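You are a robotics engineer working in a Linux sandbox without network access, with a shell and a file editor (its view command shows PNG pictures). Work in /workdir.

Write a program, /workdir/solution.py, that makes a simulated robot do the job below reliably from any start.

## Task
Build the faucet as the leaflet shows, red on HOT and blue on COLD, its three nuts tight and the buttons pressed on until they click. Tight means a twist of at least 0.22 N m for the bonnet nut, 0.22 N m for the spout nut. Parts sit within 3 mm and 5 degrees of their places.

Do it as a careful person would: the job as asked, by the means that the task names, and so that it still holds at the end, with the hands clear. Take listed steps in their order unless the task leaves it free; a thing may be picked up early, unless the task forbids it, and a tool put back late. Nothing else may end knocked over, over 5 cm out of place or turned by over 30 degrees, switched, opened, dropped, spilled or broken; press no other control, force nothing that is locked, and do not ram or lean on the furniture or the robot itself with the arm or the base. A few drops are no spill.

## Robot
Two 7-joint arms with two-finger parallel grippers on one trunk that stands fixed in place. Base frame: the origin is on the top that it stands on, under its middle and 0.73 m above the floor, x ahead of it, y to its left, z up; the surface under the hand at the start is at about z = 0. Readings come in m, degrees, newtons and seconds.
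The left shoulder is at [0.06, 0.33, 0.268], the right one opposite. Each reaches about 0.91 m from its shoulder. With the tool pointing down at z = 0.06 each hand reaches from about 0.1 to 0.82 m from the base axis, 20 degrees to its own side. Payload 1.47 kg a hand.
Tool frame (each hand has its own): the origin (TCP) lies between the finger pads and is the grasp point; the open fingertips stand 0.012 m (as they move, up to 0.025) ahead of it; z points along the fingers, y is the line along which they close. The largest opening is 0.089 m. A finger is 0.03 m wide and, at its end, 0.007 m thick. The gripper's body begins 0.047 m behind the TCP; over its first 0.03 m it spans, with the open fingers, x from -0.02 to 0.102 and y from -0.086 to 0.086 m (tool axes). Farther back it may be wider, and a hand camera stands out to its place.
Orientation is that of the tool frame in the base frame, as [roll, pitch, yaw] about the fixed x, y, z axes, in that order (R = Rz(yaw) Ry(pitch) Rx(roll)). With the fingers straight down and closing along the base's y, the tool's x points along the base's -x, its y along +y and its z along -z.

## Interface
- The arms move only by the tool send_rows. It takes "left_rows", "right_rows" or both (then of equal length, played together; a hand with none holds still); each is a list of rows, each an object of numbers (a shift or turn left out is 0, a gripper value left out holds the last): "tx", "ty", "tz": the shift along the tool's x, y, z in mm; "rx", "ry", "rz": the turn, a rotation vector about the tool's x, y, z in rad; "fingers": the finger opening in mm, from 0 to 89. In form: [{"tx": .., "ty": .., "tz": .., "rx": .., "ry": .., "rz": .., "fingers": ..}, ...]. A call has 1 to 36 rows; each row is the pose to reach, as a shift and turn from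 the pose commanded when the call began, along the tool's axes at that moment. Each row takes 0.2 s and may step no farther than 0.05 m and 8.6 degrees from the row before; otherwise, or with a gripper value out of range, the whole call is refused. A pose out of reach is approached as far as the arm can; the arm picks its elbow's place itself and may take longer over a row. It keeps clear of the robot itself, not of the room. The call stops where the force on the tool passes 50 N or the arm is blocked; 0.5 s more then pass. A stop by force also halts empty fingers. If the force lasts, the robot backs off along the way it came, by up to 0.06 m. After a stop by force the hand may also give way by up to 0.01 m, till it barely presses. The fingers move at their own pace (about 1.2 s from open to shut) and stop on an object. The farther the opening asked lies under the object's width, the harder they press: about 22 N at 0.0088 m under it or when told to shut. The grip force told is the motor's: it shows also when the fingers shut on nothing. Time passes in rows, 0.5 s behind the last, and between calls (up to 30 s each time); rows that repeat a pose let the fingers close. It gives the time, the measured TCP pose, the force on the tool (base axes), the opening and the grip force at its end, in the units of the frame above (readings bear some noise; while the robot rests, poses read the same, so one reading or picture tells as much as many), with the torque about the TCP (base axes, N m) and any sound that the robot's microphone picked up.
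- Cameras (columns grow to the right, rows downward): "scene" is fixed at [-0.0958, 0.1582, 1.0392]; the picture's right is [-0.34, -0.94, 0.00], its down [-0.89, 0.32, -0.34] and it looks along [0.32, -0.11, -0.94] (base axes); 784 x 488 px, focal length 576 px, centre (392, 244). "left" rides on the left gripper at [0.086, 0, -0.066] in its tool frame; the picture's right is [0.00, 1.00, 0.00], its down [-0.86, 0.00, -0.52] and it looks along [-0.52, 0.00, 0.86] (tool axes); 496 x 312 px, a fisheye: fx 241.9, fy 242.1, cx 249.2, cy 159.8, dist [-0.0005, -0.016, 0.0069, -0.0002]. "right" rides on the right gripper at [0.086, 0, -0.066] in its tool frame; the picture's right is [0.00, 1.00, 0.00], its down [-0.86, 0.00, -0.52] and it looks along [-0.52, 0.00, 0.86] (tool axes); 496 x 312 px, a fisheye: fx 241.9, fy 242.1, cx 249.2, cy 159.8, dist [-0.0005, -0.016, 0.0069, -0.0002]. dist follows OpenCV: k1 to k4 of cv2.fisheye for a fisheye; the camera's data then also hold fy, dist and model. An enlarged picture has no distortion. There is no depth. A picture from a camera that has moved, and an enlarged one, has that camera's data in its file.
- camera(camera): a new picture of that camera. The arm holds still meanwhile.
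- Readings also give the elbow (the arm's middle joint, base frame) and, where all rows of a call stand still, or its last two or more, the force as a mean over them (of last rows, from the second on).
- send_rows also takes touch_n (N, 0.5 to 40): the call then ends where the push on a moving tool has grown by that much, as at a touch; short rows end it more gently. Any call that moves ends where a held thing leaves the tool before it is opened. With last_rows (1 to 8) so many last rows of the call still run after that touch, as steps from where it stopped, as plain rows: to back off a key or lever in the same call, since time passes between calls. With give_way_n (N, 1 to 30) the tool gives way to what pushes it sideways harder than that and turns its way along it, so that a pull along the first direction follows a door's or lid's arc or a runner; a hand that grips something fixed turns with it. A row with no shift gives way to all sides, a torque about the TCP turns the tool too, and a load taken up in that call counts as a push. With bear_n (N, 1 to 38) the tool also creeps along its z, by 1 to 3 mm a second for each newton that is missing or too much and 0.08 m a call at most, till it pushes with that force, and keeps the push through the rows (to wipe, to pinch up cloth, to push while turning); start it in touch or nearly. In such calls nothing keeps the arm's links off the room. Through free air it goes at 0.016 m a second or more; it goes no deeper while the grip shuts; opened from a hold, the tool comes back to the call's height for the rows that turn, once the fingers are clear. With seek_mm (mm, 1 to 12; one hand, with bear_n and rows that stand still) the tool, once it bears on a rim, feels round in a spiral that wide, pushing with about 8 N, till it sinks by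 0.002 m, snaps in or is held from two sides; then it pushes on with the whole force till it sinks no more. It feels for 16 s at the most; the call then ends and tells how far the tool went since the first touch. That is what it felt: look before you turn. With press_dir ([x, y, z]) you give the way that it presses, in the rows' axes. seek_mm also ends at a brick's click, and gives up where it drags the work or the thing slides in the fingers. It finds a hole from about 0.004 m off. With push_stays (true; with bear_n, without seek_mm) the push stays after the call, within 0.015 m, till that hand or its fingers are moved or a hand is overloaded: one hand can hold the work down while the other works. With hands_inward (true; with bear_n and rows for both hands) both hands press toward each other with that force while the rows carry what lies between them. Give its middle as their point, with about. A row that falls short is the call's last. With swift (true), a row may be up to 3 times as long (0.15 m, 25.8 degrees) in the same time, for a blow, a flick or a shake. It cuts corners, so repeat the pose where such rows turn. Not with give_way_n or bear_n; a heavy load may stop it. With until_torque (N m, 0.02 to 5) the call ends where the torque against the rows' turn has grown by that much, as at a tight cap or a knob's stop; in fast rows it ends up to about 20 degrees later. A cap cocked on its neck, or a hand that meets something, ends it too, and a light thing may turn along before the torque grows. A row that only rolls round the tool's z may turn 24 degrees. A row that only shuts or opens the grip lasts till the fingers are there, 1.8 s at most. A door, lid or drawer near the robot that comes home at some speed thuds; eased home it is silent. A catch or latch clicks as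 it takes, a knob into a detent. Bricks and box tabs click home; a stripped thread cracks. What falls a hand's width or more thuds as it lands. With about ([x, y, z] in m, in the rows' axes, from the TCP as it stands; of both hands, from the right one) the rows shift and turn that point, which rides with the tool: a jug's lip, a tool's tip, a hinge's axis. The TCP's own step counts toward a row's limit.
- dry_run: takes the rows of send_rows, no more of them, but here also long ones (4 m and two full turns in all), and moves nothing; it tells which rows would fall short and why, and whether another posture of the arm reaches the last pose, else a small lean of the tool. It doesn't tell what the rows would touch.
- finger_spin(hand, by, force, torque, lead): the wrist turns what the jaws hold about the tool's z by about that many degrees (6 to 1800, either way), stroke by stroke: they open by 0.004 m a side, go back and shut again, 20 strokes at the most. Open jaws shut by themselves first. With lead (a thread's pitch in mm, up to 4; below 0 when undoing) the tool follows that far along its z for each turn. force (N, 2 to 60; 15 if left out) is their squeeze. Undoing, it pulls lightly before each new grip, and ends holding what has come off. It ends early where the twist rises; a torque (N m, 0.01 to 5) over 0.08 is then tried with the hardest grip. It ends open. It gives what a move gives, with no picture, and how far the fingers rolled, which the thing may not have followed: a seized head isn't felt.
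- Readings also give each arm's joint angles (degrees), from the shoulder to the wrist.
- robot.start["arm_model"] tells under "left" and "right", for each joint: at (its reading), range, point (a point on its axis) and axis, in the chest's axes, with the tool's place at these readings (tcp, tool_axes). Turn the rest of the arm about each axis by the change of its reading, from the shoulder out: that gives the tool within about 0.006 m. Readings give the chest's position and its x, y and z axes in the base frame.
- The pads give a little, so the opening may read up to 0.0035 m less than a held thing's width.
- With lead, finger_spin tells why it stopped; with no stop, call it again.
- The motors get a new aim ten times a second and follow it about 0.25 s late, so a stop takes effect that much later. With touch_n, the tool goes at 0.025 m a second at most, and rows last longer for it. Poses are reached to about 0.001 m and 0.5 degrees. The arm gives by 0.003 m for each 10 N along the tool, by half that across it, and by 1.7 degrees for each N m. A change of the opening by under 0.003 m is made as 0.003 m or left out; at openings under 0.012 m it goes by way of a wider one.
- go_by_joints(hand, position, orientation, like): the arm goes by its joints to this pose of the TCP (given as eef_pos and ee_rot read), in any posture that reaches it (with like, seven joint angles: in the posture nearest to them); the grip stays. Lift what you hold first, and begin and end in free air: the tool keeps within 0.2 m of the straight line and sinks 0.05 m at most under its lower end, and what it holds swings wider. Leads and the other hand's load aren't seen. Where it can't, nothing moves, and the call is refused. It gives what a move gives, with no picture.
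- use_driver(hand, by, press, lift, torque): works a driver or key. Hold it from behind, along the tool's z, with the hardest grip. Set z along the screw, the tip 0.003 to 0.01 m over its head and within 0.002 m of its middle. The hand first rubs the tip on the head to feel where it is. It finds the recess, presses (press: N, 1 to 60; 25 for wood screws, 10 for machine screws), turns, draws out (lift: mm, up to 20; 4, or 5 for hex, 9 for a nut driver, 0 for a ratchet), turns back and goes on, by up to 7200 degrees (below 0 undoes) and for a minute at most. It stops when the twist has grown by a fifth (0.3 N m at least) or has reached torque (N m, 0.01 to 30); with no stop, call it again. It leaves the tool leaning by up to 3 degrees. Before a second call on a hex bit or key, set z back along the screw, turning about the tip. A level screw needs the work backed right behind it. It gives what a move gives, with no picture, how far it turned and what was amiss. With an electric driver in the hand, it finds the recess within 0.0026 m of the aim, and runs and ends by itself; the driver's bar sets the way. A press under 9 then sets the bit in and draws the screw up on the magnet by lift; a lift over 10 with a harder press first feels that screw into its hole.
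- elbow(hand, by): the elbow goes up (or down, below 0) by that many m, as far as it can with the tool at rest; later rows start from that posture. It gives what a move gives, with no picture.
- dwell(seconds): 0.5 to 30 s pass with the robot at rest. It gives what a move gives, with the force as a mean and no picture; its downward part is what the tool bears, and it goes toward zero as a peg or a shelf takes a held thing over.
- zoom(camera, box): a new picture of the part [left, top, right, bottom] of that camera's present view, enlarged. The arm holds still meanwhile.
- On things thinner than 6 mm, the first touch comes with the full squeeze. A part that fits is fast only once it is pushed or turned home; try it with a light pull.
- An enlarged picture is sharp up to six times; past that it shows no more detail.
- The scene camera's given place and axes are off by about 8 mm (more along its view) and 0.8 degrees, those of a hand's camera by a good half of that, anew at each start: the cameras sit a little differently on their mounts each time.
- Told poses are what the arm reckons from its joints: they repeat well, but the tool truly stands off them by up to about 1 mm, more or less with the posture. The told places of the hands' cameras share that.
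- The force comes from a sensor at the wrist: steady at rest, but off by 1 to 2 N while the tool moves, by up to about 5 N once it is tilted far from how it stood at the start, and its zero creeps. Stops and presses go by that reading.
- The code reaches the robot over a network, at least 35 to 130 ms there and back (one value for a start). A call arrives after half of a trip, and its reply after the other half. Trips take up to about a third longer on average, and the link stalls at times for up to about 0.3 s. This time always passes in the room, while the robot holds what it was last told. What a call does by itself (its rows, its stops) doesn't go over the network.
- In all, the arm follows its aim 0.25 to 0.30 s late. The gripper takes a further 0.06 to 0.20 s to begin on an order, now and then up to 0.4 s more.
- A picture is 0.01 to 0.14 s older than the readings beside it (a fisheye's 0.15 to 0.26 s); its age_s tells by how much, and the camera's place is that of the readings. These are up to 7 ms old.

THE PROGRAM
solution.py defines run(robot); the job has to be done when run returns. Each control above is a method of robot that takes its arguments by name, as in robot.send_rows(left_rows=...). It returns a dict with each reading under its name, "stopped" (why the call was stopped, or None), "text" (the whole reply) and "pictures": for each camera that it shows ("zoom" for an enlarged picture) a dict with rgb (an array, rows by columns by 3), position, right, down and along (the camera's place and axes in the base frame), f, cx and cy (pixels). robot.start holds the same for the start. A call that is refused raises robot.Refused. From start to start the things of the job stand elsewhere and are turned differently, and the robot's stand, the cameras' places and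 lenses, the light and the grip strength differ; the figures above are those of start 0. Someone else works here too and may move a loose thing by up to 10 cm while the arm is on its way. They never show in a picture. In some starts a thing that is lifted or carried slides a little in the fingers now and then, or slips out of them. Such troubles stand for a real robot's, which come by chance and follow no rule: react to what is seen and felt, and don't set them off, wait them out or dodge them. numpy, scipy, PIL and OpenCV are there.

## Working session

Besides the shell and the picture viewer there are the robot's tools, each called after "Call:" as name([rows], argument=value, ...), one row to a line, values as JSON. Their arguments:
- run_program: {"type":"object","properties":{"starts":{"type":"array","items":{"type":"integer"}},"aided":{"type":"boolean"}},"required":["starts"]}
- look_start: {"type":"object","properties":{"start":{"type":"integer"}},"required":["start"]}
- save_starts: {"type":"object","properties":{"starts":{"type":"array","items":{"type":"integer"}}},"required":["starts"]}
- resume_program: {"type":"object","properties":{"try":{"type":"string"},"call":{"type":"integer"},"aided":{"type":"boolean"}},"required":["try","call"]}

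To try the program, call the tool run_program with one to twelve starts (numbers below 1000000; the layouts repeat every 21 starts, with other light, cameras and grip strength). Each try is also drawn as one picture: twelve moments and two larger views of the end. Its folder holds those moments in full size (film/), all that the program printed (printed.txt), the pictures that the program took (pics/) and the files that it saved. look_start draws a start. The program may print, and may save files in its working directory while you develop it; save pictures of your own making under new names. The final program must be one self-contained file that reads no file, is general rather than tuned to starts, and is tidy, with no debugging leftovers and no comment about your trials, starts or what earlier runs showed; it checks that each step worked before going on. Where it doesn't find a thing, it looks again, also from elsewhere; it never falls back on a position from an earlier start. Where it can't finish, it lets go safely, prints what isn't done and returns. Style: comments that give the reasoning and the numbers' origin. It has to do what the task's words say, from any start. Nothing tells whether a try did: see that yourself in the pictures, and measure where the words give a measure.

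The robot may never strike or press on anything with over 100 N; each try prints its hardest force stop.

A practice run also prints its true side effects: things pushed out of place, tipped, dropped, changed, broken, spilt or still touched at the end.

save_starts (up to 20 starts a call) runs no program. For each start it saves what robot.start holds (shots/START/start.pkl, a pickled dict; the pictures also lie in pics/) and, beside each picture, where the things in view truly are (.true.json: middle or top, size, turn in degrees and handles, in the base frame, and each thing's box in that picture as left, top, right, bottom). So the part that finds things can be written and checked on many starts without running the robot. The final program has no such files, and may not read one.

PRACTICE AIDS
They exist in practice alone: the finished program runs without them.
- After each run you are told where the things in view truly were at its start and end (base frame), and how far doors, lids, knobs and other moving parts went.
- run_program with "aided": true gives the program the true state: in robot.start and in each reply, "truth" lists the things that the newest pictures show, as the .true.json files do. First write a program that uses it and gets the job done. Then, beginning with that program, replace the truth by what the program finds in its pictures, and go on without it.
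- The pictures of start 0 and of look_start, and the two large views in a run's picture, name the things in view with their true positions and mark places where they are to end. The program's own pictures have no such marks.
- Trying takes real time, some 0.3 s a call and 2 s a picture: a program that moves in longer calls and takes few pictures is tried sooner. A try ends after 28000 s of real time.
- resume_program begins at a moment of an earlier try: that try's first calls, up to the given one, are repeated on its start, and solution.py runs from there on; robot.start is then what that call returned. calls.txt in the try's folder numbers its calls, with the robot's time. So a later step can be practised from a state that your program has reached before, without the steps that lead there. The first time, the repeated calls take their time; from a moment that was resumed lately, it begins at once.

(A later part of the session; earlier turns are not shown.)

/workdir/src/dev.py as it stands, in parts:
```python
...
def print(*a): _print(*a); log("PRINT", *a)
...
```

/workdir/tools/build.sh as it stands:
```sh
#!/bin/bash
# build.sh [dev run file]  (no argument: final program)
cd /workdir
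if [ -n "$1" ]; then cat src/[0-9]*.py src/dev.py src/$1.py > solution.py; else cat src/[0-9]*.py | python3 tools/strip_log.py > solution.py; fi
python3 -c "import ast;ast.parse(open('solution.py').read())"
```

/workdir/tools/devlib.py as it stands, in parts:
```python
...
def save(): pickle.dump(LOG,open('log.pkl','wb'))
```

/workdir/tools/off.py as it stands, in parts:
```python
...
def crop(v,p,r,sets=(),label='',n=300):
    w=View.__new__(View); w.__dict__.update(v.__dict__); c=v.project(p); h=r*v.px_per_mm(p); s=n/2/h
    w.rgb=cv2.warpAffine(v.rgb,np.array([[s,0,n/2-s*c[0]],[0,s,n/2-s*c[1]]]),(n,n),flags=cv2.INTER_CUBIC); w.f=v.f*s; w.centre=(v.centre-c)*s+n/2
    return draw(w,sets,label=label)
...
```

Call:
resume_program(try="058_start247", call=484)

```text
start 247: the program ran to its end; ended at 1162 s after 24 calls; force stops 0; side effects: none; picture: runs/061_start247/film.png
truly, at the start (base frame, m): cover plate middle [0.251, -0.031, 0.007], turned -85.0 degrees; valve seal middle [0.245, -0.246, 0.007], turned -124.0 degrees; hot cartridge middle [0.143, 0.008, 0.037], turned -73.0 degrees; valve shroud middle [0.304, -0.264, 0.025], turned -99.0 degrees; cross handle middle [0.465, 0.147, 0.008], turned -106.0 degrees; valve seal middle [0.13, -0.254, 0.007], turned -57.0 degrees; cold cartridge middle [0.114, 0.104, 0.037], turned -73.0 degrees; valve shroud middle [0.246, -0.366, 0.025], turned -93.0 degrees; cross handle middle [0.395, 0.268, 0.008], turned -67.0 degrees; spray diverter middle [0.128, 0.056, 0.022], turned -73.0 degrees; bearing ring middle [0.512, -0.35, 0.004], turned -79.0 degrees; swivel spout middle [0.278, 0.369, 0.056], turned -80.0 degrees; bonnet nut middle [0.321, 0.174, 0.009], turned -86.0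 degrees; hot button middle [0.433, -0.345, 0.006], turned -74.0 degrees; bonnet nut middle [0.217, 0.244, 0.009], turned -62.0 degrees; cold button middle [0.461, -0.18, 0.006], turned -64.0 degrees
truly, at the end (base frame, m): cover plate middle [0.36, -0.05, 0.07], turned -90.0 degrees; hot cartridge middle [0.36, 0.053, 0.119], turned -99.0 degrees; valve shroud middle [0.36, 0.052, 0.102], turned -64.0 degrees; cross handle middle [0.465, 0.147, 0.008], turned -106.0 degrees; cold cartridge middle [0.36, -0.152, 0.119], turned -54.0 degrees; valve shroud middle [0.36, -0.152, 0.102], turned -69.0 degrees; cross handle middle [0.395, 0.268, 0.008], turned -67.0 degrees; bearing ring middle [0.36, -0.05, 0.081], turned 122.0 degrees; swivel spout middle [0.277, -0.048, 0.127], turned -92.0 degrees; hot button middle [0.433, -0.345, 0.006], turned -74.0 degrees; cold button middle [0.461, -0.18, 0.006], turned -64.0 degrees; spout nut middle [0.36, -0.05, 0.128], turned -109.0 degrees; leaflet middle [0.633, 0.045, 0.133], turned -95.0 degrees; cartridge holder middle [0.128, 0.056, 0.01], turned -73.0 degrees; red tape gun middle [0.294, 0.8, 0.029], turned 5.0 degrees
Trouble with the spout nut: it does not get tight
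Trouble with the spout nut: it does not sit right
Trouble with the spout nut: it does not sit right
Giving up: 3 attempts at the spout nut have failed
```

```bash
cd /workdir; cp old/solution_final13.py solution.py; cat runs/061*/log.txt | cut -c1-260
```

```text
[381 1076s] ===== spout nut cpu 0.64
[382 1079s]    reply (fingers rolled: 0.0 strokes: 0 stopped: the jaws are shut, and hold nothing)
[382 1079s] spin ([359.5 -47.7 165.8] 42.50 -0.20 0.10) 133.69 0.00 (0.01 0.13 0.00)
[386 1082s] uncalibrated by 0.38 [-1.4  3.   0. ]
[387 1082s] on post spout nut 0.40 [-0.3 -0.4 -0.1] best (0.40 [358.3 -46.9 116.9]) yaw 0.00 ()
[387 1082s] PRINT Trouble with the spout nut: it does not get tight
[387 1082s] ===== spout nut cpu 1.23
[392 1142s]    reply (fingers rolled: 355.0 strokes: 8 stopped: the twist at the wrist rose to the torque asked for)
[392 1142s] spin ([359.9 -47.3 148. ] 27.40 0.30 -0.00) 115.84 55.20 (-0.01 0.06 -0.01)
[395 1144s] on post spout nut 0.40 [-0.1 -1.2 -3.6] best (0.40 [358.4 -47.7 113.4]) yaw 0.00 ()
[395 1144s] PRINT Trouble with the spout nut: it does not sit right
[395 1144s] ===== spout nut cpu 1.40
[401 1161s]    reply (fingers rolled: 1.0 strokes: 2 stopped: the twist at the wrist rose to the torque asked for)
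[401 1161s] spin ([358.8 -48.3 145.5] 27.40 -0.10 0.20) 113.34 54.10 (0.01 0.08 -0.01)
[404 1162s] on post spout nut 0.40 [-0.2 -1.3 -3.7] best (0.40 [358.4 -47.8 113.3]) yaw 0.00 ()
[404 1162s] PRINT Trouble with the spout nut: it does not sit right
[404 1162s] PRINT Giving up: 3 attempts at the spout nut have failed
[404 1162s] END False
```

```bash
cd /workdir; grep -h "on post spout nut" runs/05[5-7]*/log.txt | sed 's/.*on post spout nut //; s/best.*//; s/[][]/ /g' | awk '{printf "%s/%s ", $1, $4}'; echo; tools/build.sh; cp -r src old/src14; cp solution.py old/solution_final14.py; diff old/solution_final13.py solution.py; python3 -c "
import runpy; g=runpy.run_path('solution.py'); print(callable(g['run']))"; awk 'length>120' solution.py | wc -l; grep -n -i -w "log\|keep_all\|truth\|pickle\|TODO\|debug" solution.py | grep -v "np.log"
python3 - <<'E'
from PIL import Image, ImageDraw
import glob
s=Image.new('RGB',(1500,939))
for k,n in enumerate((242,243,244,245,246,248,250,251,252)):
    im=Image.open(sorted(glob.glob('runs/058_start%d/film/*.png'%n))[-1]).convert('RGB')
    im=im.crop((160,20,520,245)).resize((500,313),Image.LANCZOS)
    ImageDraw.Draw(im).text((4,4),str(n),fill=(255,255,0)); s.paste(im,(500*(k%3),313*(k//3)))
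s.save('v/a.png')
E
```

```text
0.68/0.5 0.64/0.1 0.65/-0.4 0.64/0.2 0.57/-0.1 0.66/0.1 0.69/0.1 0.70/0.2 0.69/-0.2 0.62/-0.2 0.65/-0.2 0.61/0. 0.65/0.8 0.66/0.7 0.66/-0. 0.66/-0.2 0.63/0.1 0.72/-0. 0.64/0.2 0.62/-0. 0.61/0.1 0.62/0.1 0.70/0.1 0.67/0.1 0.67/-0.6 0.67/0.1 0.59/-0.3 0.65/0. 0.66/-0. 0.72/0. 0.69/0.2 0.68/0.6 0.69/-0. 0.70/-0.3 
2158a2159,2160
>             if arm.gap < kind.widths[TOP] / 2:  # the jaws have crept up and off it
>                 break
2162a2165,2166
>         arm.fingers(kind.widths[TOP] + FINGER_PLAY)
>         self.see_on_post(arm, part)  # for the next attempt to take hold of it as far down as it has got
True
0
184:    """Gradients of log colour, so that an edge counts alike in shade and in glare."""
```

View /workdir/v/a.png

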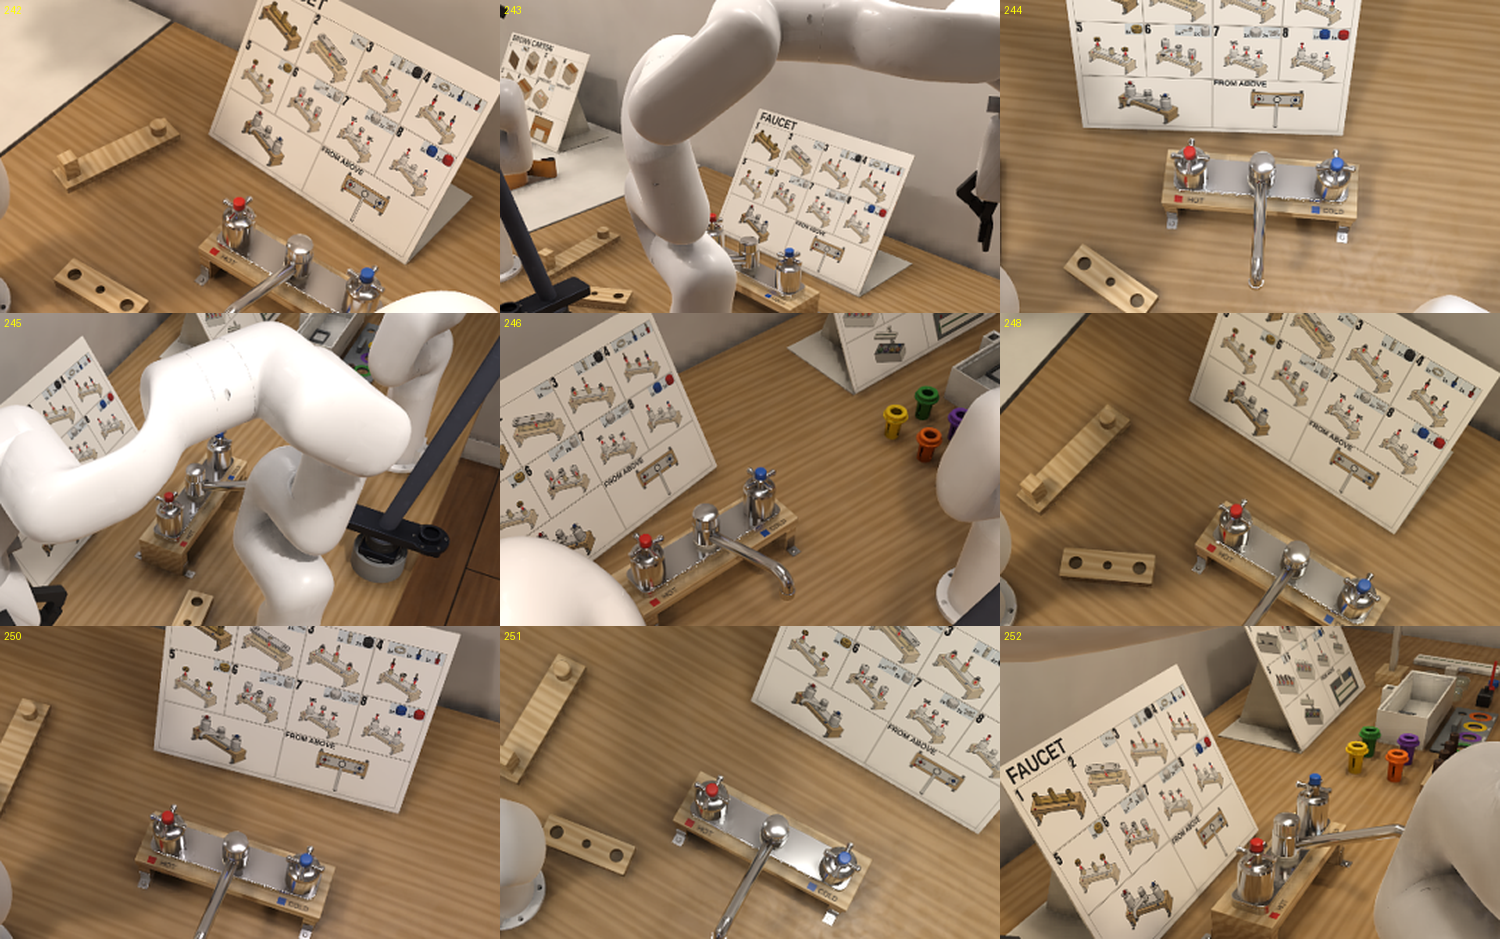

